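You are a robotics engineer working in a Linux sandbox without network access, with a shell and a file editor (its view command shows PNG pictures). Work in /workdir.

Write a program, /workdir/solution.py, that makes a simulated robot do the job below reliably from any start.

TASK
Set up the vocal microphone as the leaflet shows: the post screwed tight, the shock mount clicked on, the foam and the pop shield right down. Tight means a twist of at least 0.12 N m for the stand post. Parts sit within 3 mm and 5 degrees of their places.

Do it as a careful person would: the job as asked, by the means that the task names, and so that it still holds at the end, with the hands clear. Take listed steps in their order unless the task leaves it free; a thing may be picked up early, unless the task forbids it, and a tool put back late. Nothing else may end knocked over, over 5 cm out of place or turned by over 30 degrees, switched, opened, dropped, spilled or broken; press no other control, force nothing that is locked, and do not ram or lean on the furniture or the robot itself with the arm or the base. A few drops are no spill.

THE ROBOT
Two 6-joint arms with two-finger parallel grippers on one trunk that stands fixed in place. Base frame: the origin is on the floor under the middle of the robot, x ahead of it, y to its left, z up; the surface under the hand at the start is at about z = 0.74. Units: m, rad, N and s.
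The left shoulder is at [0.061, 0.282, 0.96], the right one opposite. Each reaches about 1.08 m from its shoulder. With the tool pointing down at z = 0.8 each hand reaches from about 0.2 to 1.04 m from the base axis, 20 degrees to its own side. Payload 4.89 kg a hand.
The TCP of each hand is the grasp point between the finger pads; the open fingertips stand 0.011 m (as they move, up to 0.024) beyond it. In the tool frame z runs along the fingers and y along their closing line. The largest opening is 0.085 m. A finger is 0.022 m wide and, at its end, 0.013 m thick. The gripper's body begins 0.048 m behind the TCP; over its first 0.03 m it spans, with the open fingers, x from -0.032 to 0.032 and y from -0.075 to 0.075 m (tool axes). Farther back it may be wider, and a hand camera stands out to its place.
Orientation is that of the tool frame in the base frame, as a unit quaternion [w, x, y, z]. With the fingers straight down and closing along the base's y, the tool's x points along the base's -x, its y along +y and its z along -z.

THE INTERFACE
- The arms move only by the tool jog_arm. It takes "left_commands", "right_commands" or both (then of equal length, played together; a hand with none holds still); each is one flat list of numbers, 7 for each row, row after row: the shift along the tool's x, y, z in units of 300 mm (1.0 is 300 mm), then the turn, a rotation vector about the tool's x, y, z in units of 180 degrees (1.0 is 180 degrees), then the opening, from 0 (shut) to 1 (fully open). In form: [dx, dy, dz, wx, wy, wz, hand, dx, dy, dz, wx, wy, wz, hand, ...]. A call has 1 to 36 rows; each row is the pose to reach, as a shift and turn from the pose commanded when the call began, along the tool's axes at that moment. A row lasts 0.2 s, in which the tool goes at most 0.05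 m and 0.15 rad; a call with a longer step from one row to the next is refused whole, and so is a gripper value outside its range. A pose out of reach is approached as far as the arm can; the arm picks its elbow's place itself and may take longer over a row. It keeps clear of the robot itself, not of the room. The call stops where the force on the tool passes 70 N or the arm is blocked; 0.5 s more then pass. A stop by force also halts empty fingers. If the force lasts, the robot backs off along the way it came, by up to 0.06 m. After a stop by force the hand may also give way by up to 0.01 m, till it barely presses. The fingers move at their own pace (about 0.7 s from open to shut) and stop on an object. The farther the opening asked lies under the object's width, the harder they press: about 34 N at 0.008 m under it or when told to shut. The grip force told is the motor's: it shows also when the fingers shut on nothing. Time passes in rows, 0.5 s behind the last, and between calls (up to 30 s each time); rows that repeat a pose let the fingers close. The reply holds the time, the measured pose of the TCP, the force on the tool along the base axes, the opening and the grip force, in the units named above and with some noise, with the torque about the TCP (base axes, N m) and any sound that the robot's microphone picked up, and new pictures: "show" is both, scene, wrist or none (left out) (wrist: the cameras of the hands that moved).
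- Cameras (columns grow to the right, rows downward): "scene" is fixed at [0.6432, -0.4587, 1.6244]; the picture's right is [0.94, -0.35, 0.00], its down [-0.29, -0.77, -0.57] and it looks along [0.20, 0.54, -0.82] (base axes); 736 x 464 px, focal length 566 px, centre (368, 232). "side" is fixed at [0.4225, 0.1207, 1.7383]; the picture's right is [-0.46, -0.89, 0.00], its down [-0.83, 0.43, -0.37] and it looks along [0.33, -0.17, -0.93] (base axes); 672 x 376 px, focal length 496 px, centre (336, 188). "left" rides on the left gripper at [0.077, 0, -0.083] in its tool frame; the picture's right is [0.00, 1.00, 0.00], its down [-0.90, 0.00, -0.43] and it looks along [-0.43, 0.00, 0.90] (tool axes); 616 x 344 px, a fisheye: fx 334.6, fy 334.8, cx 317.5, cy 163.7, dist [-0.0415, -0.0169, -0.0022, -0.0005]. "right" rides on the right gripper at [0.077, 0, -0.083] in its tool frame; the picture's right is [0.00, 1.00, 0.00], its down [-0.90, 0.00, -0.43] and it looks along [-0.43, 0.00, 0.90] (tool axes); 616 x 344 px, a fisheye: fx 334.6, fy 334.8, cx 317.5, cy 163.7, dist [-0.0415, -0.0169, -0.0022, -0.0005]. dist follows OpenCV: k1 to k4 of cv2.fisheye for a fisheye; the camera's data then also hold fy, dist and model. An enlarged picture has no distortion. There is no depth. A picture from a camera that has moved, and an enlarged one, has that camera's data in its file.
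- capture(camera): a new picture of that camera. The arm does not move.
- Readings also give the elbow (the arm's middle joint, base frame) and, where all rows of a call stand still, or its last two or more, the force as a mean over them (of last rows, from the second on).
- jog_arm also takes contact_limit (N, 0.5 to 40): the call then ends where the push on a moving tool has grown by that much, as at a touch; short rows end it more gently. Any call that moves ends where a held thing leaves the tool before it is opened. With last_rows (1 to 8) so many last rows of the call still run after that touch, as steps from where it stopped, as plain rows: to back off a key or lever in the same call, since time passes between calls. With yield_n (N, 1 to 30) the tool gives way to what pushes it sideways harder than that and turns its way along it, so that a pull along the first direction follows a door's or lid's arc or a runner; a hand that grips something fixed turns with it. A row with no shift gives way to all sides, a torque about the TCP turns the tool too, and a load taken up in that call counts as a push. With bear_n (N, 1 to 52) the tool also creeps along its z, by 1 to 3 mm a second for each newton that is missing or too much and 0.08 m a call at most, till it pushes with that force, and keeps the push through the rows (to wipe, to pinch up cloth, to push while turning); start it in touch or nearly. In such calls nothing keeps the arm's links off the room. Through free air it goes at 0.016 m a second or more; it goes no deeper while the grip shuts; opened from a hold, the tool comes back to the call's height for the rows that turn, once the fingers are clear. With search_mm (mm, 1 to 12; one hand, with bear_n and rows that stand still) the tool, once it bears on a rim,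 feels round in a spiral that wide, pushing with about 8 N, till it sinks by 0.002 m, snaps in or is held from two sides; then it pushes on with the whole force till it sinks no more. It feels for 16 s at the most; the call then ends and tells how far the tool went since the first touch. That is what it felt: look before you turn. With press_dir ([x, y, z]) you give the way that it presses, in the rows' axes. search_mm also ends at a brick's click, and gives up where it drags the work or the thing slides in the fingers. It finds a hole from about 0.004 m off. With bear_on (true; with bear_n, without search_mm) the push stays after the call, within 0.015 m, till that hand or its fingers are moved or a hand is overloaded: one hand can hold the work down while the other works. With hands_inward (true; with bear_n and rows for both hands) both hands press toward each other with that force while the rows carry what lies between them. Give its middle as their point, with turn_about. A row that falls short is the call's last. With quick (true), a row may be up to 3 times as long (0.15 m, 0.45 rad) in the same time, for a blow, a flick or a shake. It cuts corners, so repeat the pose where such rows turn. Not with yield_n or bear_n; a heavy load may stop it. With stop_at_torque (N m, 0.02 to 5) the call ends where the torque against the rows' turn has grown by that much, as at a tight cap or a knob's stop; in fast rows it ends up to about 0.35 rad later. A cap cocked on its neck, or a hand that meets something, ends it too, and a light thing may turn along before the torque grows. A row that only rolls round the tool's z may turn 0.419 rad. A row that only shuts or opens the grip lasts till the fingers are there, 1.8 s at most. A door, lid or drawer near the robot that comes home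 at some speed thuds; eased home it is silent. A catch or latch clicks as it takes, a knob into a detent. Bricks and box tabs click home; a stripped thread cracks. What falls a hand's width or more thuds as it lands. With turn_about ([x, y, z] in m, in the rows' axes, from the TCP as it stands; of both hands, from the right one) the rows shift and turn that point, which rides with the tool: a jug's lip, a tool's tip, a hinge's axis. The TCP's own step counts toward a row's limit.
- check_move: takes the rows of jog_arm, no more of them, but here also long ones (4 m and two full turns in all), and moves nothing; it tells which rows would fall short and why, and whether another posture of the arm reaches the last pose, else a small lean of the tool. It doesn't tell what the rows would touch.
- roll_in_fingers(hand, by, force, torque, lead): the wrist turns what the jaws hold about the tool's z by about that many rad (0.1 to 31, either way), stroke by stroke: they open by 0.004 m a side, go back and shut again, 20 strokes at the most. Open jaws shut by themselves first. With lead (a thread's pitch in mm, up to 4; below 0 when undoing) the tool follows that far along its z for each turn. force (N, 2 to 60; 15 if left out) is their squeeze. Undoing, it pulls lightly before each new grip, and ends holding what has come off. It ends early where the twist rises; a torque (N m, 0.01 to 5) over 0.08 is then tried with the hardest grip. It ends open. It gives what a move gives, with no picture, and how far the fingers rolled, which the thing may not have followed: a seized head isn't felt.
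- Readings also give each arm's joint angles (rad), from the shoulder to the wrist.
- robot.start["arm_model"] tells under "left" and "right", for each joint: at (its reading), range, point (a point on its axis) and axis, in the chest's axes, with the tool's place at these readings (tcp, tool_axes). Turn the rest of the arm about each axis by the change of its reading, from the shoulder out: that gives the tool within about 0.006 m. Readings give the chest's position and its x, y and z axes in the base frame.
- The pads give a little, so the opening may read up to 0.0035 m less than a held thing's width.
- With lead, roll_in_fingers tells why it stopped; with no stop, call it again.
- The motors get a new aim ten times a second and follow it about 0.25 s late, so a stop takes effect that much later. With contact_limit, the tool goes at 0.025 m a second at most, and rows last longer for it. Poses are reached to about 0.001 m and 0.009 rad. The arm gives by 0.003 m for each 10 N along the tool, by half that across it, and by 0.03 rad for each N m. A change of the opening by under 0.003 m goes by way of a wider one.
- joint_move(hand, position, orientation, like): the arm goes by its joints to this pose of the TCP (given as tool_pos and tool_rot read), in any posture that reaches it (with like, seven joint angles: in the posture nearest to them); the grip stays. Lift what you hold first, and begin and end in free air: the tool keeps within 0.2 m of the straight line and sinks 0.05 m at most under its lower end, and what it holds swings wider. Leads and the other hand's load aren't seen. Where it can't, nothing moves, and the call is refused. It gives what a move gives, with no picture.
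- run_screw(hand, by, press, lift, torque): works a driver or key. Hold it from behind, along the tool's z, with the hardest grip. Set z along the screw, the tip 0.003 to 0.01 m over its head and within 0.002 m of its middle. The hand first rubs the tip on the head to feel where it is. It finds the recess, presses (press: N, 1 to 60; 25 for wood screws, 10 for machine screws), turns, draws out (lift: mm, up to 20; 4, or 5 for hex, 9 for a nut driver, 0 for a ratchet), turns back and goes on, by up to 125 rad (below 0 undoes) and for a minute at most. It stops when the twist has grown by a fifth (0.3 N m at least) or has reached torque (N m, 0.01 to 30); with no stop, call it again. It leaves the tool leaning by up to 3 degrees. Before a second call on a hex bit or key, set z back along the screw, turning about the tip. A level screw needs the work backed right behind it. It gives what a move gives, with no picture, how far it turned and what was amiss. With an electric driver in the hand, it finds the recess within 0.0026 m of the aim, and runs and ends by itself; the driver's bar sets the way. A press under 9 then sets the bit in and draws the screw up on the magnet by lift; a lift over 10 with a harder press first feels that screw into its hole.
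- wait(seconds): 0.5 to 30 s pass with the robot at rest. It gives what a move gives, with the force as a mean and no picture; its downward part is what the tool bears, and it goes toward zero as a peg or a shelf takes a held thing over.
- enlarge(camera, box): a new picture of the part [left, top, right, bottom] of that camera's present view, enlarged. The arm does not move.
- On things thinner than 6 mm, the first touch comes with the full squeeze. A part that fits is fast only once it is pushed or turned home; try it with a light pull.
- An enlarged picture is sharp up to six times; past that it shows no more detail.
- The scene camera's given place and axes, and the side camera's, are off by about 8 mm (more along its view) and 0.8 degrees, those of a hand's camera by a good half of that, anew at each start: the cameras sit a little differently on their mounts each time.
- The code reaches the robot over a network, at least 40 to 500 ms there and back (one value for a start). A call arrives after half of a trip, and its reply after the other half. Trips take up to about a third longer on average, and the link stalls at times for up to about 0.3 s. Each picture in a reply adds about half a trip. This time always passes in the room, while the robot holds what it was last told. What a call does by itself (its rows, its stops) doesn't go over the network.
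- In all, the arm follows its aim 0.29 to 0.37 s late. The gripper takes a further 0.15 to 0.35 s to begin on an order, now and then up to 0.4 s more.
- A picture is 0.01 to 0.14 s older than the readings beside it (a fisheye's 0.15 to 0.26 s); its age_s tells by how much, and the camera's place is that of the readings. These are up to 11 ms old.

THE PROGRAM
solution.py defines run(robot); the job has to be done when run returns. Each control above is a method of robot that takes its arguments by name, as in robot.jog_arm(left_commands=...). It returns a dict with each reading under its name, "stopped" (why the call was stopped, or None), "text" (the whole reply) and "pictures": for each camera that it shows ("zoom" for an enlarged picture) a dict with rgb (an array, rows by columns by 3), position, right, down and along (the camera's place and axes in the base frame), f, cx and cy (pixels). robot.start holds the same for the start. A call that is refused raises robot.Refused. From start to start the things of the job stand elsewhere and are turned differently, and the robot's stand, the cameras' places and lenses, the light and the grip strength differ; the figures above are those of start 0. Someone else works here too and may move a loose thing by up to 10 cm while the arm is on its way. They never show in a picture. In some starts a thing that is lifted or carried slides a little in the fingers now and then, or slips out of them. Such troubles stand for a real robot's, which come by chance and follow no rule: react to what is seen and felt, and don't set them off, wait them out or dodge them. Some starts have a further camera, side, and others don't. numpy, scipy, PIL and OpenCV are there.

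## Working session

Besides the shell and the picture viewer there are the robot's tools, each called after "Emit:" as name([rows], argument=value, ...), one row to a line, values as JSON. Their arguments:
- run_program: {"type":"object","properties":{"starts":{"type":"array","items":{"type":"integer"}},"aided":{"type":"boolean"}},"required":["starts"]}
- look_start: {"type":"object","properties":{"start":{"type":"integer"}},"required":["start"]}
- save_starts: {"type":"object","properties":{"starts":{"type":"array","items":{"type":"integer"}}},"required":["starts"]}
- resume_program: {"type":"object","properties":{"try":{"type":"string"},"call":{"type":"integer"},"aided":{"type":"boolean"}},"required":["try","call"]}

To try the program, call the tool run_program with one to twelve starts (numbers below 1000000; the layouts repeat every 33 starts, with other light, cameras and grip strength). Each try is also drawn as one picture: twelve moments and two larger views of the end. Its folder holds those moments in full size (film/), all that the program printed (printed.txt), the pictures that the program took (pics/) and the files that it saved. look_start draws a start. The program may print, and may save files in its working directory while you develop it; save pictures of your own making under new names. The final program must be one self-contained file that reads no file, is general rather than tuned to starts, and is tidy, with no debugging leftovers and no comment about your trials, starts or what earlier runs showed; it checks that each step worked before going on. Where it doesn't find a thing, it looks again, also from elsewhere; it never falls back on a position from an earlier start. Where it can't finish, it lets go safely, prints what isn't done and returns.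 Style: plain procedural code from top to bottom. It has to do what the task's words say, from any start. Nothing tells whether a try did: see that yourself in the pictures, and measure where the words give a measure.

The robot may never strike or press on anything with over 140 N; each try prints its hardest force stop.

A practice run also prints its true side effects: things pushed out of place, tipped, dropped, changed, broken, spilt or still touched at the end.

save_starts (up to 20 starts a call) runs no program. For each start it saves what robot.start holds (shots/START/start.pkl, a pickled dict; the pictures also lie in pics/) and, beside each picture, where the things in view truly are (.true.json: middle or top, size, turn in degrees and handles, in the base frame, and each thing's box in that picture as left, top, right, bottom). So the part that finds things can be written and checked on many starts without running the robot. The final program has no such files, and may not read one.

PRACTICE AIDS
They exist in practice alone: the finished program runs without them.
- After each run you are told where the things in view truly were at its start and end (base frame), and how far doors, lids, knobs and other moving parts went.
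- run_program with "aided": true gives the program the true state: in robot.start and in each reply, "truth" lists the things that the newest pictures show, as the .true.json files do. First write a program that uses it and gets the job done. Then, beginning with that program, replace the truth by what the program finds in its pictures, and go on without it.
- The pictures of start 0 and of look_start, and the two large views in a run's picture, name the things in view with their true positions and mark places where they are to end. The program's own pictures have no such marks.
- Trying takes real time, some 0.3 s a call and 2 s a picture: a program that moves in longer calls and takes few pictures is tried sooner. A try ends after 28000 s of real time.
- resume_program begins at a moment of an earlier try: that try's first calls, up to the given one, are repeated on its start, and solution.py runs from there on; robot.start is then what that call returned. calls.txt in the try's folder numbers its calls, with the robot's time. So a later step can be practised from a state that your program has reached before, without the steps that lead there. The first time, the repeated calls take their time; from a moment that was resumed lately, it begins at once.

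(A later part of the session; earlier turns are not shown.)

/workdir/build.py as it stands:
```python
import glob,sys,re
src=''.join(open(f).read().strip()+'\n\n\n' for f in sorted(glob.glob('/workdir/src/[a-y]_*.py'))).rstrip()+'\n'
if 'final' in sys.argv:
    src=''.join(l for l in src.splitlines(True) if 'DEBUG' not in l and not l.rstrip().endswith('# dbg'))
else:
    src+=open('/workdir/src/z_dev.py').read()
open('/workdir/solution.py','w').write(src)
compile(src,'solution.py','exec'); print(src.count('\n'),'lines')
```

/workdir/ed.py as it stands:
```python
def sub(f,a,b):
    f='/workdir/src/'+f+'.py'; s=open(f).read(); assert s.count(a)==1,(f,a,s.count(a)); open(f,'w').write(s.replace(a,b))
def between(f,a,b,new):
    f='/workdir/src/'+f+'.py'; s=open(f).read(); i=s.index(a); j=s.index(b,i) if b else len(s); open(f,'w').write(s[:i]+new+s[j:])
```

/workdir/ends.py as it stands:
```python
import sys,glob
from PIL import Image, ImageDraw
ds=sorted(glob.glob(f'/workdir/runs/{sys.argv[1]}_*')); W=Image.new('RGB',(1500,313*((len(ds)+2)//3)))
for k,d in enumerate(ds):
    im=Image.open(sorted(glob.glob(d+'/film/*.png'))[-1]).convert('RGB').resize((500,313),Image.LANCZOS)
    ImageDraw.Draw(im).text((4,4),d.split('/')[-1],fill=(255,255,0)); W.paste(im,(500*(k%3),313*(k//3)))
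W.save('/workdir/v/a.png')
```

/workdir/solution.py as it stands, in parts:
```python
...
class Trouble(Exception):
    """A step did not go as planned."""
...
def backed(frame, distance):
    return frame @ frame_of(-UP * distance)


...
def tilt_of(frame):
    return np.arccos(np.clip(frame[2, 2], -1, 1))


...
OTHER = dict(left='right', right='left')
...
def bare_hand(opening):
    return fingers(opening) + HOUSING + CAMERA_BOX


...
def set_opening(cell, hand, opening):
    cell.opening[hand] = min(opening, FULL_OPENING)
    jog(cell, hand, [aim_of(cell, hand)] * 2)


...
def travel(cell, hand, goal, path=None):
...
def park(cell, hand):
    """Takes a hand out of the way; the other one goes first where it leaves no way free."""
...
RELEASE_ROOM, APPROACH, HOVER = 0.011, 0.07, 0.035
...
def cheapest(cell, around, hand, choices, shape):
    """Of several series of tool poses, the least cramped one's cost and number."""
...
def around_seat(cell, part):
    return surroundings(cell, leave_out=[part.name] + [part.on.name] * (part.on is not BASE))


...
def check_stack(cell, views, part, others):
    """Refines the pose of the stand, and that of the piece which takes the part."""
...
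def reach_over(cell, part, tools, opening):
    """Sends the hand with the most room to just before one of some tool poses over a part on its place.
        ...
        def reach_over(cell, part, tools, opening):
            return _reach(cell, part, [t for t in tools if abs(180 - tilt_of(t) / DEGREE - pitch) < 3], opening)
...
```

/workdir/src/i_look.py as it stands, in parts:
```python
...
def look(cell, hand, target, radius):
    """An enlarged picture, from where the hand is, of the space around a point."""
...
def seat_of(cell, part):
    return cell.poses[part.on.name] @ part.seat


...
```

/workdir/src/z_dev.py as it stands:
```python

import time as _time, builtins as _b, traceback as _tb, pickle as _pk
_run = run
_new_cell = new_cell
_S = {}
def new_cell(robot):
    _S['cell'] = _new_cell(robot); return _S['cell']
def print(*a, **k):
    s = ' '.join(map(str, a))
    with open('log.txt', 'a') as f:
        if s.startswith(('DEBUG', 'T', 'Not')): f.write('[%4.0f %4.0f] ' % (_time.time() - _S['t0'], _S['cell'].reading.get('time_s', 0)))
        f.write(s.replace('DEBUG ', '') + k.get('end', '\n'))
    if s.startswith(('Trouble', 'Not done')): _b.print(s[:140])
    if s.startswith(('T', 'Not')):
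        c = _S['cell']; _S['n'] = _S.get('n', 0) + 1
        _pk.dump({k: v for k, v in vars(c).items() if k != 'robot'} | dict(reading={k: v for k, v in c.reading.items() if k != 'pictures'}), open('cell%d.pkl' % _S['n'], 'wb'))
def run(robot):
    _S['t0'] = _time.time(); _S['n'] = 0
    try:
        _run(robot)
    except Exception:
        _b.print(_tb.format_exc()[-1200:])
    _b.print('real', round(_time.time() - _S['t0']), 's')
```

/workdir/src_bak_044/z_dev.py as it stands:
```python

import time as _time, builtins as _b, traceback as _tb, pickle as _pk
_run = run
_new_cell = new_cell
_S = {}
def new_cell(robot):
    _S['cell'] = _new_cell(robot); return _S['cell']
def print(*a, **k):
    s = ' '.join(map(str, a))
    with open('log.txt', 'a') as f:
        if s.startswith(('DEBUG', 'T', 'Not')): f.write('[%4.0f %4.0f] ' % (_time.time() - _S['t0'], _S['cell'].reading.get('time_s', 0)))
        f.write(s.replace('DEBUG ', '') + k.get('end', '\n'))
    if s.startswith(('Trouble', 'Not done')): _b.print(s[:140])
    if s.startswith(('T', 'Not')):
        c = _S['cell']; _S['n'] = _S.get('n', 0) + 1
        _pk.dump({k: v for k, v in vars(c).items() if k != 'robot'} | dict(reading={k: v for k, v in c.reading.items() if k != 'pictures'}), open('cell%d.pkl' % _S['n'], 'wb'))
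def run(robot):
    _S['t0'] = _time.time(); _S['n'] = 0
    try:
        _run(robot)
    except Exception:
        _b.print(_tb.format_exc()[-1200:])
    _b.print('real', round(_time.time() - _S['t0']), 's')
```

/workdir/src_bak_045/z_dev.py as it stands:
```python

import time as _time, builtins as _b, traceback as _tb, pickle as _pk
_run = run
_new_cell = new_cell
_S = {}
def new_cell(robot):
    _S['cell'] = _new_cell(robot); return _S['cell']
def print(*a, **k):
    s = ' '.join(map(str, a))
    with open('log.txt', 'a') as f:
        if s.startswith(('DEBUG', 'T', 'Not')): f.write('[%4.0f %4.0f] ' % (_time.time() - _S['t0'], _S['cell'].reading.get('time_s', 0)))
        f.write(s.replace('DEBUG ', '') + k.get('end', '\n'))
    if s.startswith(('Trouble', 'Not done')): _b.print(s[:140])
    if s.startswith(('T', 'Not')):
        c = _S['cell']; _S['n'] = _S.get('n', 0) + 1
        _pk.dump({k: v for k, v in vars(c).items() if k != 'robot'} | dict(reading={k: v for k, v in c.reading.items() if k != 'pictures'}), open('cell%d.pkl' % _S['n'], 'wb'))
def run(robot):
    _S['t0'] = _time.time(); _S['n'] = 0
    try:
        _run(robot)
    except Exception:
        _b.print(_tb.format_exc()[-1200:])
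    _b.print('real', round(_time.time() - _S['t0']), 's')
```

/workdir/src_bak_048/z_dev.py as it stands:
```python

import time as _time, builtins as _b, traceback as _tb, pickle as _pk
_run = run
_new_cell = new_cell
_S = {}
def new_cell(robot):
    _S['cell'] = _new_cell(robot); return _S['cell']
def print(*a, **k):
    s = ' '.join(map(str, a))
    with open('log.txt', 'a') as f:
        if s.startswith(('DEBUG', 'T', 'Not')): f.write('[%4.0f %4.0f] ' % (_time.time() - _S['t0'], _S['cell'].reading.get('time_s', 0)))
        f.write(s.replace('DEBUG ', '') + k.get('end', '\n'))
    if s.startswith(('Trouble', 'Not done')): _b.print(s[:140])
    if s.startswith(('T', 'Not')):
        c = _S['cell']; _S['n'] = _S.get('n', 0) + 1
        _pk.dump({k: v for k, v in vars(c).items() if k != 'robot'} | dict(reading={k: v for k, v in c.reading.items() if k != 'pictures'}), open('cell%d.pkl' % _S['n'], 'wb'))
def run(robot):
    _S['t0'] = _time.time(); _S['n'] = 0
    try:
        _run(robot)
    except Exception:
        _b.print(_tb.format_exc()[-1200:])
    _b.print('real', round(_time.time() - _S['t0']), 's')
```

```bash
cd /workdir && cat src/b_shapes.py src/c_arm.py; cat rep.py; cat trace.py
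```

```text
# ---------------------------------------------------------------- shapes

def turned(outline, creases=(), frame=np.eye(4)):
    """A solid of revolution from its (radius, height) outline in mm, bottom first.
    The corners numbered in creases show as lines."""
    outline = np.array(outline, float)
    radius, low, high = outline[:, 0].max(), outline[:, 1].min(), outline[:, 1].max()
    section = np.float32(np.r_[outline, outline[::-1] * [-1, 1]])
    depth = [[-cv2.pointPolygonTest(section, (r, z), True) for r in np.arange(radius + 30)]
             for z in np.arange(low - 30, high + 30)]
    return SimpleNamespace(outline=outline * MM, creases=creases, depth=np.array(depth) * MM,
                           low=(low - 30) * MM, frame=frame, middle=UP * (low + high) / 2 * MM,
                           half=np.array([radius, radius, (high - low) / 2]) * MM)


def block(middle, size):
    """A box, in mm."""
    return SimpleNamespace(outline=None, frame=frame_of(np.array(middle) * MM), middle=np.zeros(3),
                           half=np.array(size) * MM / 2)


def placed(shape, frame):
    return [SimpleNamespace(**{**vars(piece), 'frame': frame @ piece.frame}) for piece in shape]


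def corners_of(shape):
    corners = []
    for piece in shape:
        if piece.outline is None:
            corners.append(to_world(piece.frame, lattice(*[(-1, 1)] * 3).reshape(-1, 3) * piece.half))
        else:
            rings = piece.outline[:, :1, None] * level_directions(16) + piece.outline[:, 1:, None] * UP
            corners.append(to_world(piece.frame, rings.reshape(-1, 3)))
    return np.concatenate(corners)


def distance_to(shape, points):
    """The signed distance from each point to the surface of a list of pieces."""
    result = np.ones(points.shape[:-1])
    for piece in shape:
        local = to_local(piece.frame, points)
        if piece.outline is None:
            over = np.abs(local) - piece.half
            gap = norm(np.maximum(over, 0), axis=-1) + np.minimum(over.max(-1), 0)
        else:
            row, col = (local[..., 2] - piece.low) / MM, np.hypot(local[..., 0], local[..., 1]) / MM
            i, j = np.clip(row, 0, len(piece.depth) - 1), np.minimum(col, piece.depth.shape[1] - 1)
            gap = ndimage.map_coordinates(piece.depth, [i, j], order=1) + np.hypot(row - i, col - j) * MM
        result = np.minimum(result, gap)
    return result


def surface_points(shape, spacing=5 * MM):
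    points = [np.zeros((0, 3))]
    for piece in shape:
        grid = lattice(*(np.linspace(-h, h, int(2 * h / spacing) + 2) for h in piece.half)).reshape(-1, 3)
        grid = to_world(piece.frame, grid + piece.middle)
        points.append(grid[np.abs(distance_to([piece], grid)) <= spacing / 2])
    return np.concatenate(points)


def ray_gap(shape, points, eye, start=1.5 * MM):
    """How closely the line from each point to the eye passes the shape; below zero it runs through it."""
    sight, length = unit(eye - points), norm(eye - points, axis=1)
    gap = np.ones(len(points))
    for piece in shape:
        radius, offset = norm(piece.half) + 3 * MM, to_world(piece.frame, piece.middle) - points
        nearest = (offset * sight).sum(1)
        near = (norm(offset - sight * nearest[:, None], axis=1) < radius) & (nearest + radius > start)
        if near.any():
            first = np.maximum(nearest[near] - radius, start)
            steps = np.linspace(first, np.minimum(nearest[near] + radius, length[near]), 32)
            samples = points[near] + sight[near] * steps[..., None]
            gap[near] = np.minimum(gap[near], distance_to([piece], samples).min(0))
    return gap


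def line_points(a, b, spacing):
    count = max(1, round(norm(b - a) / spacing))
    return a + np.outer((np.arange(count) + 0.5) / count, b - a), np.tile(unit(b - a), (count, 1))


def piece_lines(piece, eye, spacing):
    """Points and tangents of the lines that a piece may show to the eye, in its own frame."""
    if piece.outline is None:
        corners = np.unique(lattice(*[(-1, 1)] * 3).reshape(-1, 3) * piece.half + 0.0, axis=0)
        return [line_points(a, b, spacing) for a, b in combinations(corners, 2) if (a != b).sum() == 1]
    outline, lines = piece.outline, []
    normals = unit(np.diff(outline, axis=0)[:, ::-1] * [1, -1])
    bearing = np.arctan2(eye[1], eye[0])
    # A face of the outline looks at the eye where slope * cos(angle) exceeds its level.
    slope, level = normals[:, 0] * np.hypot(*eye[:2]), (normals * (outline[:-1] - [0, eye[2]])).sum(1)
    for k, (radius, height) in enumerate(outline[:-1]):
        if abs(level[k]) < slope[k]:
            for angle in bearing + np.arccos(level[k] / slope[k]) * np.array([-1, 1]):
                a, b = (np.array([r * np.cos(angle), r * np.sin(angle), z]) for r, z in outline[k:k + 2])
                lines.append(line_points(a, b, spacing))
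        if radius > 0:
            angles = np.linspace(0, 2 * np.pi, max(12, round(2 * np.pi * radius / spacing)), endpoint=False)
            before, after = (slope[face] * np.cos(angles) > level[face] for face in (k - 1, k))
            angles = bearing + angles[before | after if k in piece.creases else before != after]
            c, s = np.cos(angles), np.sin(angles)
            lines.append((np.c_[radius * c, radius * s, height + 0 * c], np.c_[-s, c, 0 * c]))
    return lines


def visible_edges(shape, eye, spacing):
    """The edge points of a shape that the eye sees, and their normals across the line of sight."""
    points, tangents = [], []
    for piece in shape:
        for p, t in piece_lines(piece, to_local(piece.frame, eye), spacing):
            points.append(to_world(piece.frame, p))
            tangents.append(t @ piece.frame[:3, :3].T)
    points = np.concatenate(points)
    across = np.cross(np.concatenate(tangents), unit(eye - points))
    seen = (norm(across, axis=1) > 0.15) & (ray_gap(shape, points, eye) > -0.3 * MM)
    return points[seen], unit(across[seen])


# ---------------------------------------------------------------- the parts
#
# tint, tint_at: the kind of surface a part shows, and at what height. mark: a piece that tells its spin.
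# on, seat: what it goes on, and where. depth: how far it slides to get there. push: the force for that.
# top: the height at which fingertips press it home, and their opening.

def grip(height, width, pitches, stand_offs, facing=0, cost=0):
    """A way to hold a part: across its axis at a height, the tool pitched from straight down that axis."""
    return SimpleNamespace(height=height * MM, width=width * MM, pitches=np.array(pitches) * DEGREE,
                           stand_offs=np.array(stand_offs) * MM, facing=facing * DEGREE, cost=cost)


BASE = SimpleNamespace(
    name='base', tint='dark', tint_at=0.012, on=None,
    shape=[turned([(0, 0), (70, 0), (70, 8), (68, 10.5), (55, 14), (35, 18.5), (14, 21), (4.6, 21), (4.6, 32),
                   (3.8, 33), (0, 33)], creases=(9,)),
           block((-57, 0, 24.9), (15.5, 23, 17.8)), block((-57, 0, 33.8), (5.8, 11.8, 0))],
    mark=turned([(0, 16), (9.5, 16), (9.5, 34), (0, 34)], creases=(2,), frame=frame_of((-0.057, 0, 0))))
POST = SimpleNamespace(
    name='post', tint='metal', tint_at=0.038, mark=None,
    shape=[turned([(0, 0), (11, 0), (11, 16), (8, 19), (8, 60), (4.9, 60), (4.9, 74.5), (3.6, 76), (0, 76)],
                  creases=(4,))],
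    on=BASE, seat=frame_of((0, 0, 0.021)), depth=0.012, push=6, top=None,
    grips=[grip(46, 16, [0], [0]), grip(42, 16, range(30, 136, 15), [0, 8, 16, 19], cost=1),
           grip(31, 16, [75, 90, 105], [16, 19], cost=2), grip(8, 22, [75, 90, 105], [16, 19], cost=3),
           grip(68, 9.8, [0, 30, 90], [17, 20], cost=4)])
MOUNT = SimpleNamespace(
    name='shock mount', tint='dark', tint_at=0.035, mark=None,
    shape=[turned([(0, 0), (12, 0), (12, 18), (23, 21), (23, 31), (29.5, 31), (29.5, 43), (23, 43), (23, 52),
                   (19.5, 52), (19.5, 24), (0, 24)])],
    on=POST, seat=frame_of((0, 0, 0.06)), depth=0.016, push=18, top=(0.052, 0.03),
    grips=[grip(37, 59, range(0, 181, 15), [2, 9])])
MIC = SimpleNamespace(
    name='microphone', tint='dark', tint_at=0.1, mark=None,
    shape=[turned([(0, 0), (17, 0), (19, 2), (19, 57), (19, 62), (19, 78), (19, 112), (16.5, 120), (11, 124.5),
                   (0, 125.5)], creases=(3, 4, 5))],
    on=MOUNT, seat=frame_of((0, 0, 0.0232)), depth=0.028, push=6, top=(0.1255, 0.0),
    grips=[grip(95, 38, [0, 15, 30], [0]), grip(66, 38, range(45, 136, 15), [0, 8, 13]),
           *(grip(height, 38, range(45, 136, 15), [0, 8, 13], cost=2) for height in (98, 40, 15))])
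FOAM = SimpleNamespace(
    name='foam', tint='orange', tint_at=0.035, mark=None,
    shape=[turned([(0, 55), (19.5, 55), (19.5, 0), (28, 0), (28, 55.5), (26.3, 61.5), (21, 66), (11, 68.3), (0, 69)],
                  creases=(2,))],
    on=MIC, seat=frame_of((0, 0, 0.071)), depth=0.055, push=6, top=(0.069, 0.0),
    grips=[grip(38, 56, range(0, 181, 15), [2, 9])])
NECK = turned([(0, 60), (3, 60), (3, 144), (0, 144)])
SHIELD = SimpleNamespace(
    name='pop shield', tint='dark', tint_at=0.0, mark=NECK,
    shape=[turned([(0, -1), (35, -1), (35, -4), (40, -4), (40, 4), (35, 4), (35, 1), (0, 1)],
                  frame=motion((0, 0, 0.184), (0, np.pi / 2, 0))),
           NECK, block((0, 0, 41.8), (12.6, 15.4, 39.4)), block((0, 0, 11), (4, 11, 22))],
    on=BASE, seat=frame_of((-0.057, 0, 0.016)), depth=0.018, push=6, top=None,
    grips=[grip(184, 8, range(0, 91, 15), [35], facing=90), grip(46, 16, [60, 75, 90], [8, 21], cost=3),
           grip(46, 13.5, [60, 75, 90], [8, 19], facing=90, cost=3),
           *(grip(height, 6, [90], [15, 21], cost=6) for height in (80, 105, 130))])
SHIELD_HOLDER = [block((0, 0, 10.5), (26, 32, 21))]
PARTS = [BASE, SHIELD, FOAM, MIC, MOUNT, POST]
STEPS = [POST, MOUNT, MIC, FOAM, SHIELD]

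# ---------------------------------------------------------------- the arms

SIDE = dict(left=1, right=-1)
OTHER = dict(left='right', right='left')
UPPER_ARM, FOREARM, WRIST_SIDE, WRIST_STEP, WRIST_TO_TCP = 0.425, 0.3922, 0.1333, 0.0997, 0.2417
JOINT_LOW = np.array([-1.5, -0.9, 0.3, -0.6, 0.45, -2.9])
JOINT_HIGH = np.array([1.5, 1.7, 2.5, 4.2, 2.7, 2.9])
FULL_OPENING = 0.085
CAMERA_AT = np.array([0.077, 0, -0.083])
HOUSING = [block((0, 0, -72), (44, 156, 48)), block((0, 68, -42), (32, 18, 16)), block((0, -68, -42), (32, 18, 16)),
           turned([(0, -240), (40, -240), (40, -85), (32, -55), (0, -55)]), block((-45, 0, -107), (24, 44, 40))]
CAMERA_BOX = [block((70, 0, -103), (64, 46, 50))]
# No hand goes where the robot's trunk is, or where the amplifier may stand on its right.
KEEP_OUT = [block((0, 0, 1000), (320, 2000, 2000)), block((300, -900, 600), (640, 560, 1200))]


def cross(a, b):
    return np.array([a[1] * b[2] - a[2] * b[1], a[2] * b[0] - a[0] * b[2], a[0] * b[1] - a[1] * b[0]])


def shoulder_of(hand):
    return np.array([0.06, 0.42 * SIDE[hand], 0.96])


def joints_for(hand, tool):
    """Pan, lift, elbow, wrist pitch, wrist yaw and roll for a tool pose, elbow up;
    an elbow angle of zero means out of reach."""
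    x, y, z = tool[:3, :3].T
    wrist = tool[:3, 3] - WRIST_TO_TCP * z - shoulder_of(hand)
    pan = np.arctan2(wrist[1], wrist[0]) + SIDE[hand] * np.arcsin(min(1, WRIST_SIDE / norm(wrist[:2])))
    out, across = np.array([np.cos(pan), np.sin(pan), 0]), np.array([-np.sin(pan), np.cos(pan), 0])
    step = unit(cross(z, across))
    wrist = wrist - WRIST_STEP * step
    span = np.hypot(wrist @ out, wrist[2])
    elbow = np.arccos(np.clip((span ** 2 - UPPER_ARM ** 2 - FOREARM ** 2) / (2 * UPPER_ARM * FOREARM), -1, 1))
    lift = np.arctan2(wrist @ out, wrist[2]) - np.arctan2(FOREARM * np.sin(elbow), UPPER_ARM + FOREARM * np.cos(elbow))
    pitch = np.arctan2(step[2], step @ out) + lift + elbow
    return np.array([pan, lift, elbow, pitch, np.arccos(np.clip(z @ across, -1, 1)), np.arctan2(step @ y, -step @ x)])


def arm_chain(hand, joints):
    """The tool pose for joint angles, and the corners of the arm from the shoulder to the wrist."""
    pan, lift, elbow, pitch, yaw, roll = joints
    out, across = np.array([np.cos(pan), np.sin(pan), 0]), np.array([-np.sin(pan), np.cos(pan), 0])
    shoulder, inward = shoulder_of(hand), -SIDE[hand] * WRIST_SIDE * across
    bend = shoulder + UPPER_ARM * (np.sin(lift) * out + np.cos(lift) * UP)
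    end = bend + FOREARM * (np.sin(lift + elbow) * out + np.cos(lift + elbow) * UP)
    step = np.cos(pitch - lift - elbow) * out + np.sin(pitch - lift - elbow) * UP
    wrist = end + inward + WRIST_STEP * step
    z = np.cos(yaw) * across + np.sin(yaw) * cross(across, step)
    x = np.sin(roll) * cross(step, z) - np.cos(roll) * step
    tool = frame_of(wrist + WRIST_TO_TCP * z, np.array([x, cross(z, x), z]).T)
    return tool, np.array([shoulder + inward, bend + inward, bend, end, end + inward, wrist])


def joint_margin(joints):
    return min((joints - JOINT_LOW).min(), (JOINT_HIGH - joints).min())


def arm_balls(corners):
    """Centres of balls of 7 cm radius that cover an arm's links."""
    return np.concatenate([np.linspace(a, b, int(norm(b - a) / 0.06) + 2)[1:] for a, b in zip(corners, corners[1:])])


def tip_reach(opening):
    """How far the fingertips stand beyond the TCP."""
    return 0.024 - 0.013 * (opening / FULL_OPENING) ** 2


def fingers(opening):
    side, tip = opening / 2 / MM, tip_reach(opening) / MM
    return [piece for sign in (1, -1) for piece in (block((0, sign * (side + 6.5), tip - 22), (22, 13, 44)),
                                                    block((0, sign * (side + 17), tip - 54), (38, 32, 24)))]

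import sys,re,glob
for d in sorted(glob.glob(f'/workdir/runs/{sys.argv[1]}_*')):
    L=open(d+'/log.txt').read().splitlines(); print('==',d.split('/')[-1])
    g=[re.sub(r'.*grasp (.*) (left|right) cost (\S+) pitch (\S+).*',lambda m:f'{m[1].split()[-1][:4]}:{m[2][0]}{m[4]}/{m[3]}',l) for l in L if ' grasp ' in l]
    print(' grasps',' '.join(g))
    print(' pushed',' '.join(re.sub(r'.*pushed (again )?\[(.*?)\].*',lambda m:('+' if m[1] else '')+m[2].split()[-1],l) for l in L if 'pushed' in l),
          '| twist',' '.join(l.split()[-1] for l in L if 'stroke' in l and l.split()[-1]!='0'), '| turn',' '.join(re.search(r'stroke (\S+)',l)[1] for l in L if 'stroke' in l and l.split()[-1]!='0'))
    print(' inspect',' '.join(re.sub(r'.*inspect (.*) \[(.*?)\] (\S+) (\S+)',lambda m:f'{m[1].split()[-1][:4]}:{m[2].split()[-1]}/{m[3]}/{m[4]}',l) for l in L if 'inspect' in l))
    for l in L:
        if 'Trouble' in l or 'Not done' in l: print(' ',l[-150:])
        m=re.search(r'held \[(.*?)\] (\S+)',l)
        if m and (max(abs(float(x)) for x in m[1].split())>3.5 or float(m[2])<0.6): print('  ',l[:11],l[l.index('held'):])
exec(open('lab.py').read())
a=np.radians(25.5)
camf=frame_of(CAMERA_AT,np.array([[0,1,0],[-np.cos(a),0,-np.sin(a)],[-np.sin(a),0,np.cos(a)]]).T)
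run=sys.argv[1]; t0=float(sys.argv[2]); t1=float(sys.argv[3]) if len(sys.argv)>3 else 1e9
calls=[l.split() for l in open(f'runs/{run}/calls.txt') if l[0].isdigit()]
fs=sorted(glob.glob(f'runs/{run}/pics/*zoom.json')); k=0; line=''
for c in calls:
    t=float(c[1])
    if c[3]=='enlarge':
        p=json.load(open(fs[k])); name=fs[k].split('/')[-1][:3]; k+=1
        if t0<t<t1:
            T=frame_of(p['position'],Rotation.from_matrix(np.c_[p['right'],p['down'],p['along']]).as_matrix())@inv(camf)
            print(line,'|',c[0],t,name,T[:3,3],T[:3,2].round(2)); line=''
    elif t0<t<t1: line+='.'
```

```bash
cd /workdir && python - <<'EOF'
from ed import *
between('k_mate','def reach_over','def pointing_down','''def reach_over(cell, part, tools, opening):
    """Sends a hand to just before the roomiest and steepest of some tool poses over a part on its place.
    Returns the hand and that pose, corrected by a fresh look at the stand."""
    around, seat, shape = around_seat(cell, part), seat_of(cell, part), bare_hand(opening)
    options = [(cheapest(cell, around, hand, [(tool, backed(tool, APPROACH))], shape)[0] - 2 * tilt_of(tool), hand, tool)
               for hand in SIDE for tool in tools]
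    cost, hand, tool = min(options, key=lambda option: option[0])
    if cost == np.inf:
        raise Trouble(f'no hand can get over the {part.name}')
    park(cell, OTHER[hand])
    set_opening(cell, hand, opening)
    travel(cell, hand, backed(tool, APPROACH))
    check_stack(cell, [look(cell, hand, cell.poses[part.name][:3, 3], 0.1)], part, [])
    return hand, seat_of(cell, part) @ inv(seat) @ tool


''')
EOF
python build.py && awk 'length>120' solution.py | grep -v -i "debug\|dbg"; cat src/i_look.py
```

```text
1851 lines
    options = [(cheapest(cell, around, hand, [(tool, backed(tool, APPROACH))], shape)[0] - 2 * tilt_of(tool), hand, tool)
        _pk.dump({k: v for k, v in vars(c).items() if k != 'robot'} | dict(reading={k: v for k, v in c.reading.items() if k != 'pictures'}), open('cell%d.pkl' % _S['n'], 'wb'))

# ---------------------------------------------------------------- looking

# For the left hand: where the camera is, what it looks at, and its heading in degrees.
SURVEY = [((0.72, 0.00, 1.17), (0.86, 0.16), 60), ((0.62, 0.16, 1.17), (0.70, 0.16), 10),
          ((0.50, -0.04, 1.14), (0.78, 0.02), -20), ((0.50, 0.28, 1.14), (0.76, 0.08), -35),
          ((0.74, 0.36, 1.14), (0.76, 0.06), -90), ((0.76, 0.12, 1.18), (0.80, 0.08), -160)]
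SURVEY_SHIFTS = [(0, 0), (0.06, 0.14), (-0.1, 0.07)]


def viewing_pose(eye, target, side):
    """The tool pose whose camera, on the given side of the hand, sees the target clear of the fingers."""
    along = unit(target - eye)
    y = unit(cross(along, side))
    z = np.cos(0.28) * along + np.sin(0.28) * cross(y, along)
    return frame_of(eye, np.array([cross(y, z), y, z]).T) @ frame_of(-CAMERA_AT)


def look(cell, hand, target, radius):
    """An enlarged picture, from where the hand is, of the space around a point."""
    lens, tool = cell.lens[hand], tool_of(cell, hand)
    local = to_local(tool @ lens.frame, target)
    middle = lens.centre + lens.focal * np.arccos(unit(local)[2]) * unit(local[:2])
    half = np.clip(lens.focal * np.arctan(radius / norm(local)), 35, lens.size[1] / 2 - 2)
    middle = np.clip(middle, half + 1, lens.size - half - 1)
    reply = cell.robot.enlarge(camera=hand, box=np.r_[middle - half, middle + half].astype(int).tolist())
    blockers = [placed(fingers(cell.reading[f'{side}_opening']) + HOUSING + CAMERA_BOX * (side != hand),
                       tool_of(cell, side)) for side in SIDE]
    view = make_view(reply['pictures']['zoom'], hand, sum(blockers, []))
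    correct(cell, view)
    add_search_maps(view)
    return view


def survey(cell, shift):
    """Pictures of the table from many sides, by each hand that is empty; the shift moves what they aim at."""
    views = []
    for hand in ('right', 'left'):
        if cell.held[hand]:
            continue
        park(cell, OTHER[hand])
        set_opening(cell, hand, FULL_OPENING)
        mirror = np.array([1, SIDE[hand], 1])
        for eye, target, heading in SURVEY:
            eye = (eye + np.array([0, shift[1], 0.02 * any(shift)])) * mirror + [0, 0.03, 0]
            target = np.r_[np.add(target, shift), BOARD_TOP] * mirror + [0, 0.03, 0]
            goal = viewing_pose(eye, target, -spun(heading * DEGREE)[:3, 0] * mirror)
            path = plan_path(cell, hand, goal) if joint_margin(joints_for(hand, goal)) > 0.02 else None
            if path:
                travel(cell, hand, goal, path)
                views.append(look(cell, hand, target, 0.68 * norm(target - eye)))
        park(cell, hand)
    return views


def seat_of(cell, part):
    return cell.poses[part.on.name] @ part.seat


def move_stack(cell, pose):
    """Gives the base a new pose, and with it all that sits on it."""
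    change = pose @ inv(cell.poses[BASE.name])
    for part in [BASE] + cell.fitted:
        cell.poses[part.name] = change @ cell.poses[part.name]


def fit_on_seat(cell, views, part):
    """The best fit of a part on or somewhat above its seat."""
    seat, lean = seat_of(cell, part), 0.08 * (part is SHIELD)
    return scan(views, part.shape, seat, standing_shapes(cell, [part.name]), seat,
                [(0, 0), (0, part.depth), (-lean, lean)], [1.5 * MM, 1.5 * MM, 5 * MM, 0.04, 0.04, 0.04])


def locate(cell, views, part, others, current):
    """A part's pose, or None. It is sought on its seat if its step is under way, where it last was, and all over."""
    found = (None, 0.0, 0)
    if part is current and part.on.name in cell.poses:
        found = fit_on_seat(cell, views, part)
    if found[1] < SURE_SHARE and part.name in cell.poses:
        found = max(found, settle(cell, views, part, cell.poses[part.name], others, 4 * MM), key=share_of)
    if found[1] < SURE_SHARE:
        found = max(found, search(cell, views, part, others), key=share_of)
    if found[1] > LEAST_SHARE and not part.mark:
        # A round part looks much the same end over end.
        flipped = found[0] @ motion(2 * part.shape[0].middle, (np.pi, 0, 0))
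        found = max(found, settle(cell, views, part, flipped, others, 3 * MM),
                    key=lambda fitting: (fitting[1] - LEAST_SHARE) * fitting[2])
    pose, share, count = found
    print('DEBUG found', part.name, None if pose is None else (pose[:3, 3].round(4), round(tilt_of(pose) / DEGREE)), round(share, 2), count)
    return pose if share > LEAST_SHARE and count > 100 else None


def check_fitted(cell, views):
    """Takes a fitted part that is no longer on its seat, and all after it, for loose again."""
    for number, part in enumerate(cell.fitted):
        _, share, count = fit_on_seat(cell, views, part)
        if count > 50 and share < 0.3:
            del cell.fitted[number:]
            raise Trouble(f'the {part.name} has come off')


def find_parts(cell, views, current):
    """Finds the base and the loose parts anew."""
    fitted = [part.name for part in cell.fitted]
    loose = [part for part in PARTS if part.name not in fitted and not holder_of(cell, part)]
    cell.missing = set()
    for number, part in enumerate(loose):
        others = standing_shapes(cell, [later.name for later in loose[number:]] + fitted * (part is BASE))
        pose = locate(cell, views, part, others, current)
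        if pose is None:
            cell.missing.add(part.name)
        elif part is BASE and cell.fitted:
            move_stack(cell, pose)
            check_fitted(cell, views)
        else:
            cell.poses[part.name] = pose


def look_around(cell, current):
    """Surveys the table, again from elsewhere if need be, until the base and the current part are found."""
    views = []
    for shift in SURVEY_SHIFTS[cell.false_leads % 3:] + SURVEY_SHIFTS[:cell.false_leads % 3]:
        views = views[-12:] + survey(cell, shift)
        if not cell.calibrated:
            cell.calibrated = calibrate(cell, views)
            if not cell.calibrated:
                continue
        find_parts(cell, views, current)
        if not cell.mapped:
            if SHIELD.name in cell.poses and tilt_of(cell.poses[SHIELD.name]) < 8 * DEGREE:
                cell.fixtures = placed(SHIELD_HOLDER, cell.poses[SHIELD.name])
            cell.clutter, cell.mapped = find_clutter(cell, views), not cell.missing
        if not cell.missing & {BASE.name, current.name}:
            return
    raise Trouble(f'could not find the {" or the ".join(sorted(cell.missing)) or "board"}')


def watch(cell, hand, target, radius, across, rises=(0.25, 0.5, 0.75)):
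    """Brings a hand's camera to a clear side view of the space around a point, if it can along a direction."""
    around, options = surroundings(cell, hand), []
    now = joints_for(hand, tool_of(cell, hand))
    set_opening(cell, hand, FULL_OPENING)
    distances = radius * np.array([2.3, 3, 3.8])
    for way, rise, distance, side in product(level_directions(24), rises, distances, (UP, -UP)):
        eye = target + distance * (np.cos(rise) * way + np.sin(rise) * UP)
        tool = viewing_pose(eye, target, side)
        joints = joints_for(hand, tool)
        if joint_margin(joints) > 0.1:
            cost = 2 * rise + 4 * distance - 1.5 * abs(way @ across) + 0.08 * norm(joints - now)
            options.append((cost + 0.1 * cell.rng.random(), eye, tool))
    for _, eye, tool in sorted(options, key=lambda option: option[0]):
        sight = np.linspace(target, eye, 30)
        clear = around.tree.query(sight[norm((sight - target)[:, :2], axis=1) > 0.042])[0].min() > 0.011
        if clear and (clearance(cell, around, hand, tool, hand_shape(cell, hand)) > [0.035, 0.07]).all():
            path = plan_path(cell, hand, tool)
            if path:
                travel(cell, hand, tool, path)
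                return
    raise Trouble(f'the {hand} hand finds no place to watch from')
```

```bash
cd /workdir && python - <<'EOF'
from ed import *
sub('k_mate','''    options = [(cheapest(cell, around, hand, [(tool, backed(tool, APPROACH))], shape)[0] - 2 * tilt_of(tool), hand, tool)
               for hand in SIDE for tool in tools]''','''    options = [(cheapest(cell, around, hand, [(tool, backed(tool, APPROACH))], shape)[0] - 2 * tilt_of(tool),
                hand, tool) for hand in SIDE for tool in tools]''')
EOF
python build.py && python -c "print([(660000+k, (660000+k)%33) for k in (5,8,14,3,22,23)])"
```

```text
1851 lines
[(660005, 5), (660008, 8), (660014, 14), (660003, 3), (660022, 22), (660023, 23)]
```

Emit:
run_program(starts=[330005,660005,660008,660014,660003,660022])

```text
start 330005: the program ran to its end; ended at 563 s after 233 calls; force stops 0; side effects: none; picture: runs/057_start330005/film.png
truly, at the start (base frame, m): round stand base middle [0.694, 0.067, 0.769], turned 178.0 degrees; vocal microphone middle [0.896, 0.029, 0.814], turned 115.0 degrees; foam windscreen middle [0.899, 0.134, 0.786], turned -111.0 degrees; pop shield middle [0.845, 0.232, 0.864], turned -90.0 degrees; stand post middle [0.594, 0.017, 0.778], turned 158.0 degrees; shock mount middle [0.762, -0.117, 0.766], turned -101.0 degrees; synthesiser tuning knob middle [0.775, -0.237, 0.803], turned to -0.0 degrees (shut -135.0, open 135.0); synthesiser speed knob middle [0.775, -0.309, 0.803], turned to -0.0 degrees (shut -135.0, open 135.0); desk synthesiser middle [0.723, -0.345, 0.769], turned -90.0 degrees; synthesiser brightness knob middle [0.775, -0.381, 0.803], turned to -0.0 degrees (shut -135.0, open 135.0); microphone work board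 middle [0.785, 0.085, 0.757], turned -90.0 degrees; synthesiser loudness knob middle [0.775, -0.453, 0.803], turned to -0.0 degrees (shut -135.0, open 135.0); blue patch plug middle [0.876, -0.187, 0.746], turned -90.0 degrees; purple patch plug middle [0.876, -0.223, 0.746], turned -90.0 degrees; blue patch plug middle [0.876, -0.153, 0.746], turned -90.0 degrees; purple patch plug middle [0.876, -0.257, 0.746], turned -90.0 degrees
truly, at the end (base frame, m): round stand base middle [0.694, 0.069, 0.769], turned 178.0 degrees; vocal microphone middle [0.694, 0.069, 0.92], turned 113.0 degrees; foam windscreen middle [0.694, 0.068, 0.962], turned -144.0 degrees; pop shield middle [0.749, 0.067, 0.88], turned 178.0 degrees; stand post middle [0.694, 0.069, 0.811], turned 163.0 degrees; shock mount middle [0.694, 0.069, 0.859], turned -162.0 degrees
truly, parts that move: synthesiser tuning knob turns from -135 (shut) to 135 (open) degrees: -0 at the start, -0 to -0 on the way, -0 at the end; synthesiser speed knob turns from -135 (shut) to 135 (open) degrees: -0 at the start, -0 to -0 on the way, -0 at the end; synthesiser brightness knob turns from -135 (shut) to 135 (open) degrees: -0 at the start, -0 to -0 on the way, -0 at the end; synthesiser loudness knob turns from -135 (shut) to 135 (open) degrees: -0 at the start, -0 to -0 on the way, -0 at the end
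real 693 s

start 660005: the program ran to its end; ended at 858 s after 298 calls; force stops 0; side effects: none; picture: runs/057_start660005/film.png
truly, at the start (base frame, m): round stand base middle [0.694, 0.067, 0.769], turned 178.0 degrees; vocal microphone middle [0.896, 0.029, 0.814], turned 115.0 degrees; foam windscreen middle [0.899, 0.134, 0.786], turned -111.0 degrees; pop shield middle [0.845, 0.232, 0.864], turned -90.0 degrees; stand post middle [0.594, 0.017, 0.778], turned 158.0 degrees; shock mount middle [0.762, -0.117, 0.766], turned -101.0 degrees; synthesiser speed knob middle [0.775, -0.309, 0.803], turned to -0.0 degrees (shut -135.0, open 135.0); synthesiser tuning knob middle [0.775, -0.237, 0.803], turned to -0.0 degrees (shut -135.0, open 135.0); synthesiser brightness knob middle [0.775, -0.381, 0.803], turned to -0.0 degrees (shut -135.0, open 135.0); desk synthesiser middle [0.723, -0.345, 0.769], turned -90.0 degrees; synthesiser loudness knob middle [0.775, -0.453, 0.803], turned to -0.0 degrees (shut -135.0, open 135.0); purple patch plug middle [0.876, -0.257, 0.746], turned -90.0 degrees; yellow patch plug middle [0.876, -0.293, 0.746], turned -90.0 degrees; purple patch plug middle [0.876, -0.223, 0.746], turned -90.0 degrees; yellow patch plug middle [0.876, -0.327, 0.746], turned -90.0 degrees; microphone work board middle [0.785, 0.085, 0.757], turned -90.0 degrees
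truly, at the end (base frame, m): round stand base middle [0.695, 0.067, 0.769], turned 178.0 degrees; vocal microphone middle [0.694, 0.066, 0.92], turned 114.0 degrees; foam windscreen middle [0.693, 0.066, 0.962], turned -155.0 degrees; pop shield middle [0.75, 0.065, 0.88], turned 178.0 degrees; stand post middle [0.695, 0.067, 0.811], turned 164.0 degrees; shock mount middle [0.695, 0.067, 0.859], turned -162.0 degrees
truly, parts that move: synthesiser speed knob turns from -135 (shut) to 135 (open) degrees: -0 at the start, -0 to -0 on the way, -0 at the end; synthesiser tuning knob turns from -135 (shut) to 135 (open) degrees: -0 at the start, -0 to -0 on the way, -0 at the end; synthesiser brightness knob turns from -135 (shut) to 135 (open) degrees: -0 at the start, -0 to -0 on the way, -0 at the end; synthesiser loudness knob turns from -135 (shut) to 135 (open) degrees: -0 at the start, -0 to -0 on the way, -0 at the end
Trouble: the post has slipped out of the fingers
real 1007 s

start 660008: the program ran to its end; ended at 516 s after 221 calls; force stops 0; side effects: none; picture: runs/057_start660008/film.png
truly, at the start (base frame, m): round stand base middle [0.681, 0.123, 0.769], turned 176.0 degrees; vocal microphone middle [0.898, -0.03, 0.814], turned 56.0 degrees; foam windscreen middle [0.877, 0.166, 0.786], turned -14.0 degrees; pop shield middle [0.807, 0.265, 0.864], turned -92.0 degrees; stand post middle [0.666, 0.025, 0.79], turned 75.0 degrees; shock mount middle [0.748, -0.097, 0.766], turned -113.0 degrees; synthesiser tuning knob middle [0.725, -0.237, 0.803], turned to -0.0 degrees (shut -135.0, open 135.0); synthesiser speed knob middle [0.725, -0.309, 0.803], turned to -0.0 degrees (shut -135.0, open 135.0); desk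 synthesiser middle [0.673, -0.345, 0.769], turned -90.0 degrees; synthesiser brightness knob middle [0.725, -0.381, 0.803], turned to -0.0 degrees (shut -135.0, open 135.0); blue patch plug middle [0.826, -0.187, 0.746], turned -90.0 degrees; blue patch plug middle [0.826, -0.153, 0.746], turned -90.0 degrees; purple patch plug middle [0.826, -0.223, 0.746], turned -90.0 degrees; synthesiser loudness knob middle [0.725, -0.453, 0.803], turned to -0.0 degrees (shut -135.0, open 135.0); purple patch plug middle [0.826, -0.257, 0.746], turned -90.0 degrees; microphone work board middle [0.743, 0.12, 0.757], turned -92.0 degrees
truly, at the end (base frame, m): round stand base middle [0.677, 0.125, 0.769], turned 175.0 degrees; vocal microphone middle [0.677, 0.126, 0.92], turned 67.0 degrees; foam windscreen middle [0.677, 0.126, 0.962], turned -49.0 degrees; pop shield middle [0.735, 0.12, 0.88], turned 174.0 degrees; stand post middle [0.677, 0.125, 0.811], turned 167.0 degrees; shock mount middle [0.677, 0.125, 0.859], turned -178.0 degrees
truly, parts that move: synthesiser tuning knob turns from -135 (shut) to 135 (open) degrees: -0 at the start, -0 to -0 on the way, -0 at the end; synthesiser speed knob turns from -135 (shut) to 135 (open) degrees: -0 at the start, -0 to -0 on the way, -0 at the end; synthesiser brightness knob turns from -135 (shut) to 135 (open) degrees: -0 at the start, -0 to -0 on the way, -0 at the end; synthesiser loudness knob turns from -135 (shut) to 135 (open) degrees: -0 at the start, -0 to -0 on the way, -0 at the end
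real 683 s

start 660014: the program ran to its end; ended at 597 s after 219 calls; force stops 0; side effects: none; picture: runs/057_start660014/film.png
truly, at the start (base frame, m): round stand base middle [0.838, 0.029, 0.769], turned 178.0 degrees; vocal microphone middle [0.959, -0.156, 0.814], turned -34.0 degrees; foam windscreen middle [0.88, -0.209, 0.774], turned 179.0 degrees; pop shield middle [0.894, 0.159, 0.864], turned -91.0 degrees; stand post middle [0.702, -0.215, 0.778], turned -164.0 degrees; shock mount middle [0.785, -0.146, 0.778], turned -55.0 degrees; desk synthesiser middle [0.773, -0.445, 0.769], turned -90.0 degrees; synthesiser speed knob middle [0.825, -0.409, 0.803], turned to -0.0 degrees (shut -135.0, open 135.0); synthesiser tuning knob middle [0.825, -0.337, 0.803], turned to -0.0 degrees (shut -135.0, open 135.0); synthesiser brightness knob middle [0.825, -0.481, 0.803], turned to -0.0 degrees (shut -135.0, open 135.0); synthesiser loudness knob middle [0.825, -0.553, 0.803], turned to -0.0 degrees (shut -135.0, open 135.0); yellow patch plug middle [0.926, -0.393, 0.746], turned -90.0 degrees; purple patch plug middle [0.926, -0.357, 0.746], turned -90.0 degrees
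truly, at the end (base frame, m): round stand base middle [0.837, 0.028, 0.769], turned 178.0 degrees; vocal microphone middle [0.837, 0.027, 0.92], turned -21.0 degrees; foam windscreen middle [0.838, 0.027, 0.962], turned -63.0 degrees; pop shield middle [0.896, 0.026, 0.88], turned 178.0 degrees; stand post middle [0.837, 0.028, 0.811], turned -53.0 degrees; shock mount middle [0.837, 0.028, 0.859], turned 63.0 degrees
truly, parts that move: synthesiser speed knob turns from -135 (shut) to 135 (open) degrees: -0 at the start, -0 to -0 on the way, -0 at the end; synthesiser tuning knob turns from -135 (shut) to 135 (open) degrees: -0 at the start, -0 to -0 on the way, -0 at the end; synthesiser brightness knob turns from -135 (shut) to 135 (open) degrees: -0 at the start, -0 to -0 on the way, -0 at the end; synthesiser loudness knob turns from -135 (shut) to 135 (open) degrees: -0 at the start, -0 to -0 on the way, -0 at the end
real 728 s

start 660003: the program ran to its end; ended at 569 s after 218 calls; force stops 0; side effects: none; picture: runs/057_start660003/film.png
truly, at the start (base frame, m): round stand base middle [0.753, 0.215, 0.769], turned 179.0 degrees; vocal microphone middle [0.937, 0.027, 0.814], turned -7.0 degrees; foam windscreen middle [0.798, 0.371, 0.774], turned -118.0 degrees; pop shield middle [0.84, 0.31, 0.864], turned -89.0 degrees; stand post middle [0.75, -0.051, 0.778], turned 12.0 degrees; shock mount middle [0.826, 0.096, 0.778], turned -77.0 degrees; synthesiser tuning knob middle [0.775, -0.187, 0.803], turned to -0.0 degrees (shut -135.0, open 135.0); synthesiser speed knob middle [0.775, -0.259, 0.803], turned to -0.0 degrees (shut -135.0, open 135.0); desk synthesiser middle [0.723, -0.295, 0.769], turned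 -90.0 degrees
truly, at the end (base frame, m): round stand base middle [0.753, 0.216, 0.769], turned 179.0 degrees; vocal microphone middle [0.753, 0.216, 0.92], turned 10.0 degrees; foam windscreen middle [0.753, 0.217, 0.962], turned -27.0 degrees; pop shield middle [0.81, 0.215, 0.88], turned 179.0 degrees; stand post middle [0.753, 0.216, 0.811], turned 106.0 degrees; shock mount middle [0.753, 0.216, 0.859], turned -48.0 degrees
truly, parts that move: synthesiser tuning knob turns from -135 (shut) to 135 (open) degrees: -0 at the start, -0 to -0 on the way, -0 at the end; synthesiser speed knob turns from -135 (shut) to 135 (open) degrees: -0 at the start, -0 to -0 on the way, -0 at the end; synthesiser brightness knob turns from -135 (shut) to 135 (open) degrees: -0 at the start, -0 to -0 on the way, -0 at the end; synthesiser loudness knob turns from -135 (shut) to 135 (open) degrees: -0 at the start, -0 to -0 on the way, -0 at the end
real 673 s

start 660022: the program ran to its end; ended at 639 s after 250 calls; force stops 0; side effects: none; picture: runs/057_start660022/film.png
truly, at the start (base frame, m): round stand base middle [0.667, 0.084, 0.769], turned 176.0 degrees; vocal microphone middle [0.967, -0.122, 0.795], turned 17.0 degrees; foam windscreen middle [0.839, -0.084, 0.786], turned -71.0 degrees; pop shield middle [0.797, 0.16, 0.864], turned -91.0 degrees; stand post middle [0.62, -0.222, 0.778], turned -60.0 degrees; shock mount middle [0.688, -0.127, 0.778], turned -55.0 degrees; synthesiser tuning knob middle [0.725, -0.337, 0.803], turned to -0.0 degrees (shut -135.0, open 135.0); synthesiser speed knob middle [0.725, -0.409, 0.803], turned to -0.0 degrees (shut -135.0, open 135.0); microphone work board middle [0.733,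 0.014, 0.757], turned -91.0 degrees; desk synthesiser middle [0.673, -0.445, 0.769], turned -90.0 degrees; synthesiser brightness knob middle [0.725, -0.481, 0.803], turned to -0.0 degrees (shut -135.0, open 135.0); blue patch plug middle [0.826, -0.287, 0.746], turned -90.0 degrees; blue patch plug middle [0.826, -0.253, 0.746], turned -90.0 degrees; purple patch plug middle [0.826, -0.323, 0.746], turned -90.0 degrees; synthesiser loudness knob middle [0.725, -0.553, 0.803], turned to -0.0 degrees (shut -135.0, open 135.0); purple patch plug middle [0.826, -0.357, 0.746], turned -90.0 degrees
truly, at the end (base frame, m): round stand base middle [0.667, 0.085, 0.769], turned 176.0 degrees; vocal microphone middle [0.667, 0.085, 0.92], turned 17.0 degrees; foam windscreen middle [0.669, 0.085, 0.962], turned -51.0 degrees; pop shield middle [0.725, 0.081, 0.88], turned 176.0 degrees; stand post middle [0.667, 0.085, 0.811], turned 36.0 degrees; shock mount middle [0.667, 0.085, 0.859], turned -11.0 degrees
truly, parts that move: synthesiser tuning knob turns from -135 (shut) to 135 (open) degrees: -0 at the start, -0 to -0 on the way, -0 at the end; synthesiser speed knob turns from -135 (shut) to 135 (open) degrees: -0 at the start, -0 to -0 on the way, -0 at the end; synthesiser brightness knob turns from -135 (shut) to 135 (open) degrees: -0 at the start, -0 to -0 on the way, -0 at the end; synthesiser loudness knob turns from -135 (shut) to 135 (open) degrees: -0 at the start, -0 to -0 on the way, -0 at the end
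Trouble: the fingers did not close well on the shock mount
real 761 s
```

```bash
cd /workdir && python rep.py 057; grep -a "straighten" runs/057_*/log.txt; python ends.py 057
```

```text
== 057_start330005
 grasps post:l0/3.98 moun:r0/1.85 micr:r30/0.91 foam:r45/2.22 shie:l0/3.51
 pushed 5.8 -0.3 -0. 0.2 0.1 | twist 0.038 0.178 | turn 21.9 22.2
 inspect post:5./0.1/0.82 post:0.5/0.1/0.77 moun:-0./0.2/0.85 micr:-0.2/0.1/0.85 foam:0.1/0.1/0.91 shie:-0.1/1.2/0.85 shie:-0.1/0.9/0.85
== 057_start660003
 grasps post:l0/2.6 moun:l0/0.62 micr:l30/0.92 foam:l15/1.79 shie:l0/3.83
 pushed 5.8 0.1 0.3 -0.4 0.3 | twist 0.185 | turn 23.5
 inspect post:5.3/0.1/0.83 post:-0.2/0.2/0.81 moun:0./0.4/0.85 micr:-0.2/0.4/0.88 foam:-0.1/0.3/0.95 shie:-0.7/0.3/0.83
   [ 498  398] held [ 2.4  1.5 -6.6] 0.88 259 off [-5.  -0.6 55.2] 0.3
   [ 583  467] held [1.2 0.7 4. ] 0.96 134 off [ 0.8 -1.5 93.9] 1.4
   [ 635  528] held [ 0.8  1.9 -4.3] 0.84 185 off [-0.7 -1.3 49.2] 0.2
== 057_start660005
 grasps post:l0/3.98 post:r75/22.44 moun:r0/1.86 micr:r30/0.92 foam:r45/2.35 shie:l0/3.67
 pushed 6.3 -0.6 -0.3 -0.2 0.7 | twist 0.182 | turn 22.2
 inspect post:5.5/0.1/0.84 post:0.4/0.1/0.85 moun:-0.3/0.1/0.86 micr:0.1/0.3/0.89 foam:0./0.1/0.95 shie:0.5/2.6/0.87 shie:0.3/0.8/0.84
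   [ 300  127] held [ 0.1 -0.3  0.5] 0.53 56 off [ 2.6  0.6 45.8] 0.3
  [ 304  131] Trouble: the post has slipped out of the fingers
== 057_start660008
 grasps post:l0/2.82 moun:r0/0.96 micr:r15/0.65 foam:r45/2.44 shie:l0/3.97
 pushed 6.6 -0.2 -0. -0.2 2.6 +2.5 | twist 0.183 | turn 22.3
 inspect post:5.7/0.2/0.81 post:0.5/0.1/0.8 moun:-0./0.2/0.86 micr:-0.3/0.2/0.87 foam:0.1/0.3/0.95 shie:0.1/0.8/0.82
== 057_start660014
 grasps post:l0/3.92 moun:r15/1.45 micr:r30/0.82 foam:r15/1.53 shie:l45/5.83
 pushed 6.3 0.3 0.3 -0. 0.5 | twist 0.185 | turn 22.3
 inspect post:5.4/0.2/0.83 post:0./0.3/0.86 moun:0.3/0.2/0.85 micr:-0.2/0.1/0.91 foam:0./0.5/0.94 shie:-0.1/0.8/0.83
== 057_start660022
 grasps post:l0/1.9 moun:l0/0.91 moun:l0/0.27 micr:r60/4.51 foam:r0/0.46 shie:l0/3.4
 pushed 6.2 0.3 0. 5.6 +1.2 1. +1. | twist 0.177 | turn 22.0
 inspect post:5.4/0.3/0.75 post:0.1/0.2/0.8 moun:0.4/0.5/0.77 micr:-0.3/0.4/0.84 foam:-0.2/0.2/0.93 shie:0.4/0.4/0.8
   [ 275  123] held [  1.4   1.5 -26. ] 0.67 109 off [-0.2 -1.5 21.6] 1.7
  [ 430  293] Trouble: the fingers did not close well on the shock mount
   [ 625  486] held [-3.1 -2.8 -5.1] 0.75 225 off [ 2.9  2.  57.6] 2.6
runs/057_start330005/log.txt:[ 673  533] straighten left pitch 0 lean -1.2 touch -5.5
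runs/057_start660005/log.txt:[ 985  826] straighten left pitch 0 lean -2.6 touch -6.2
```

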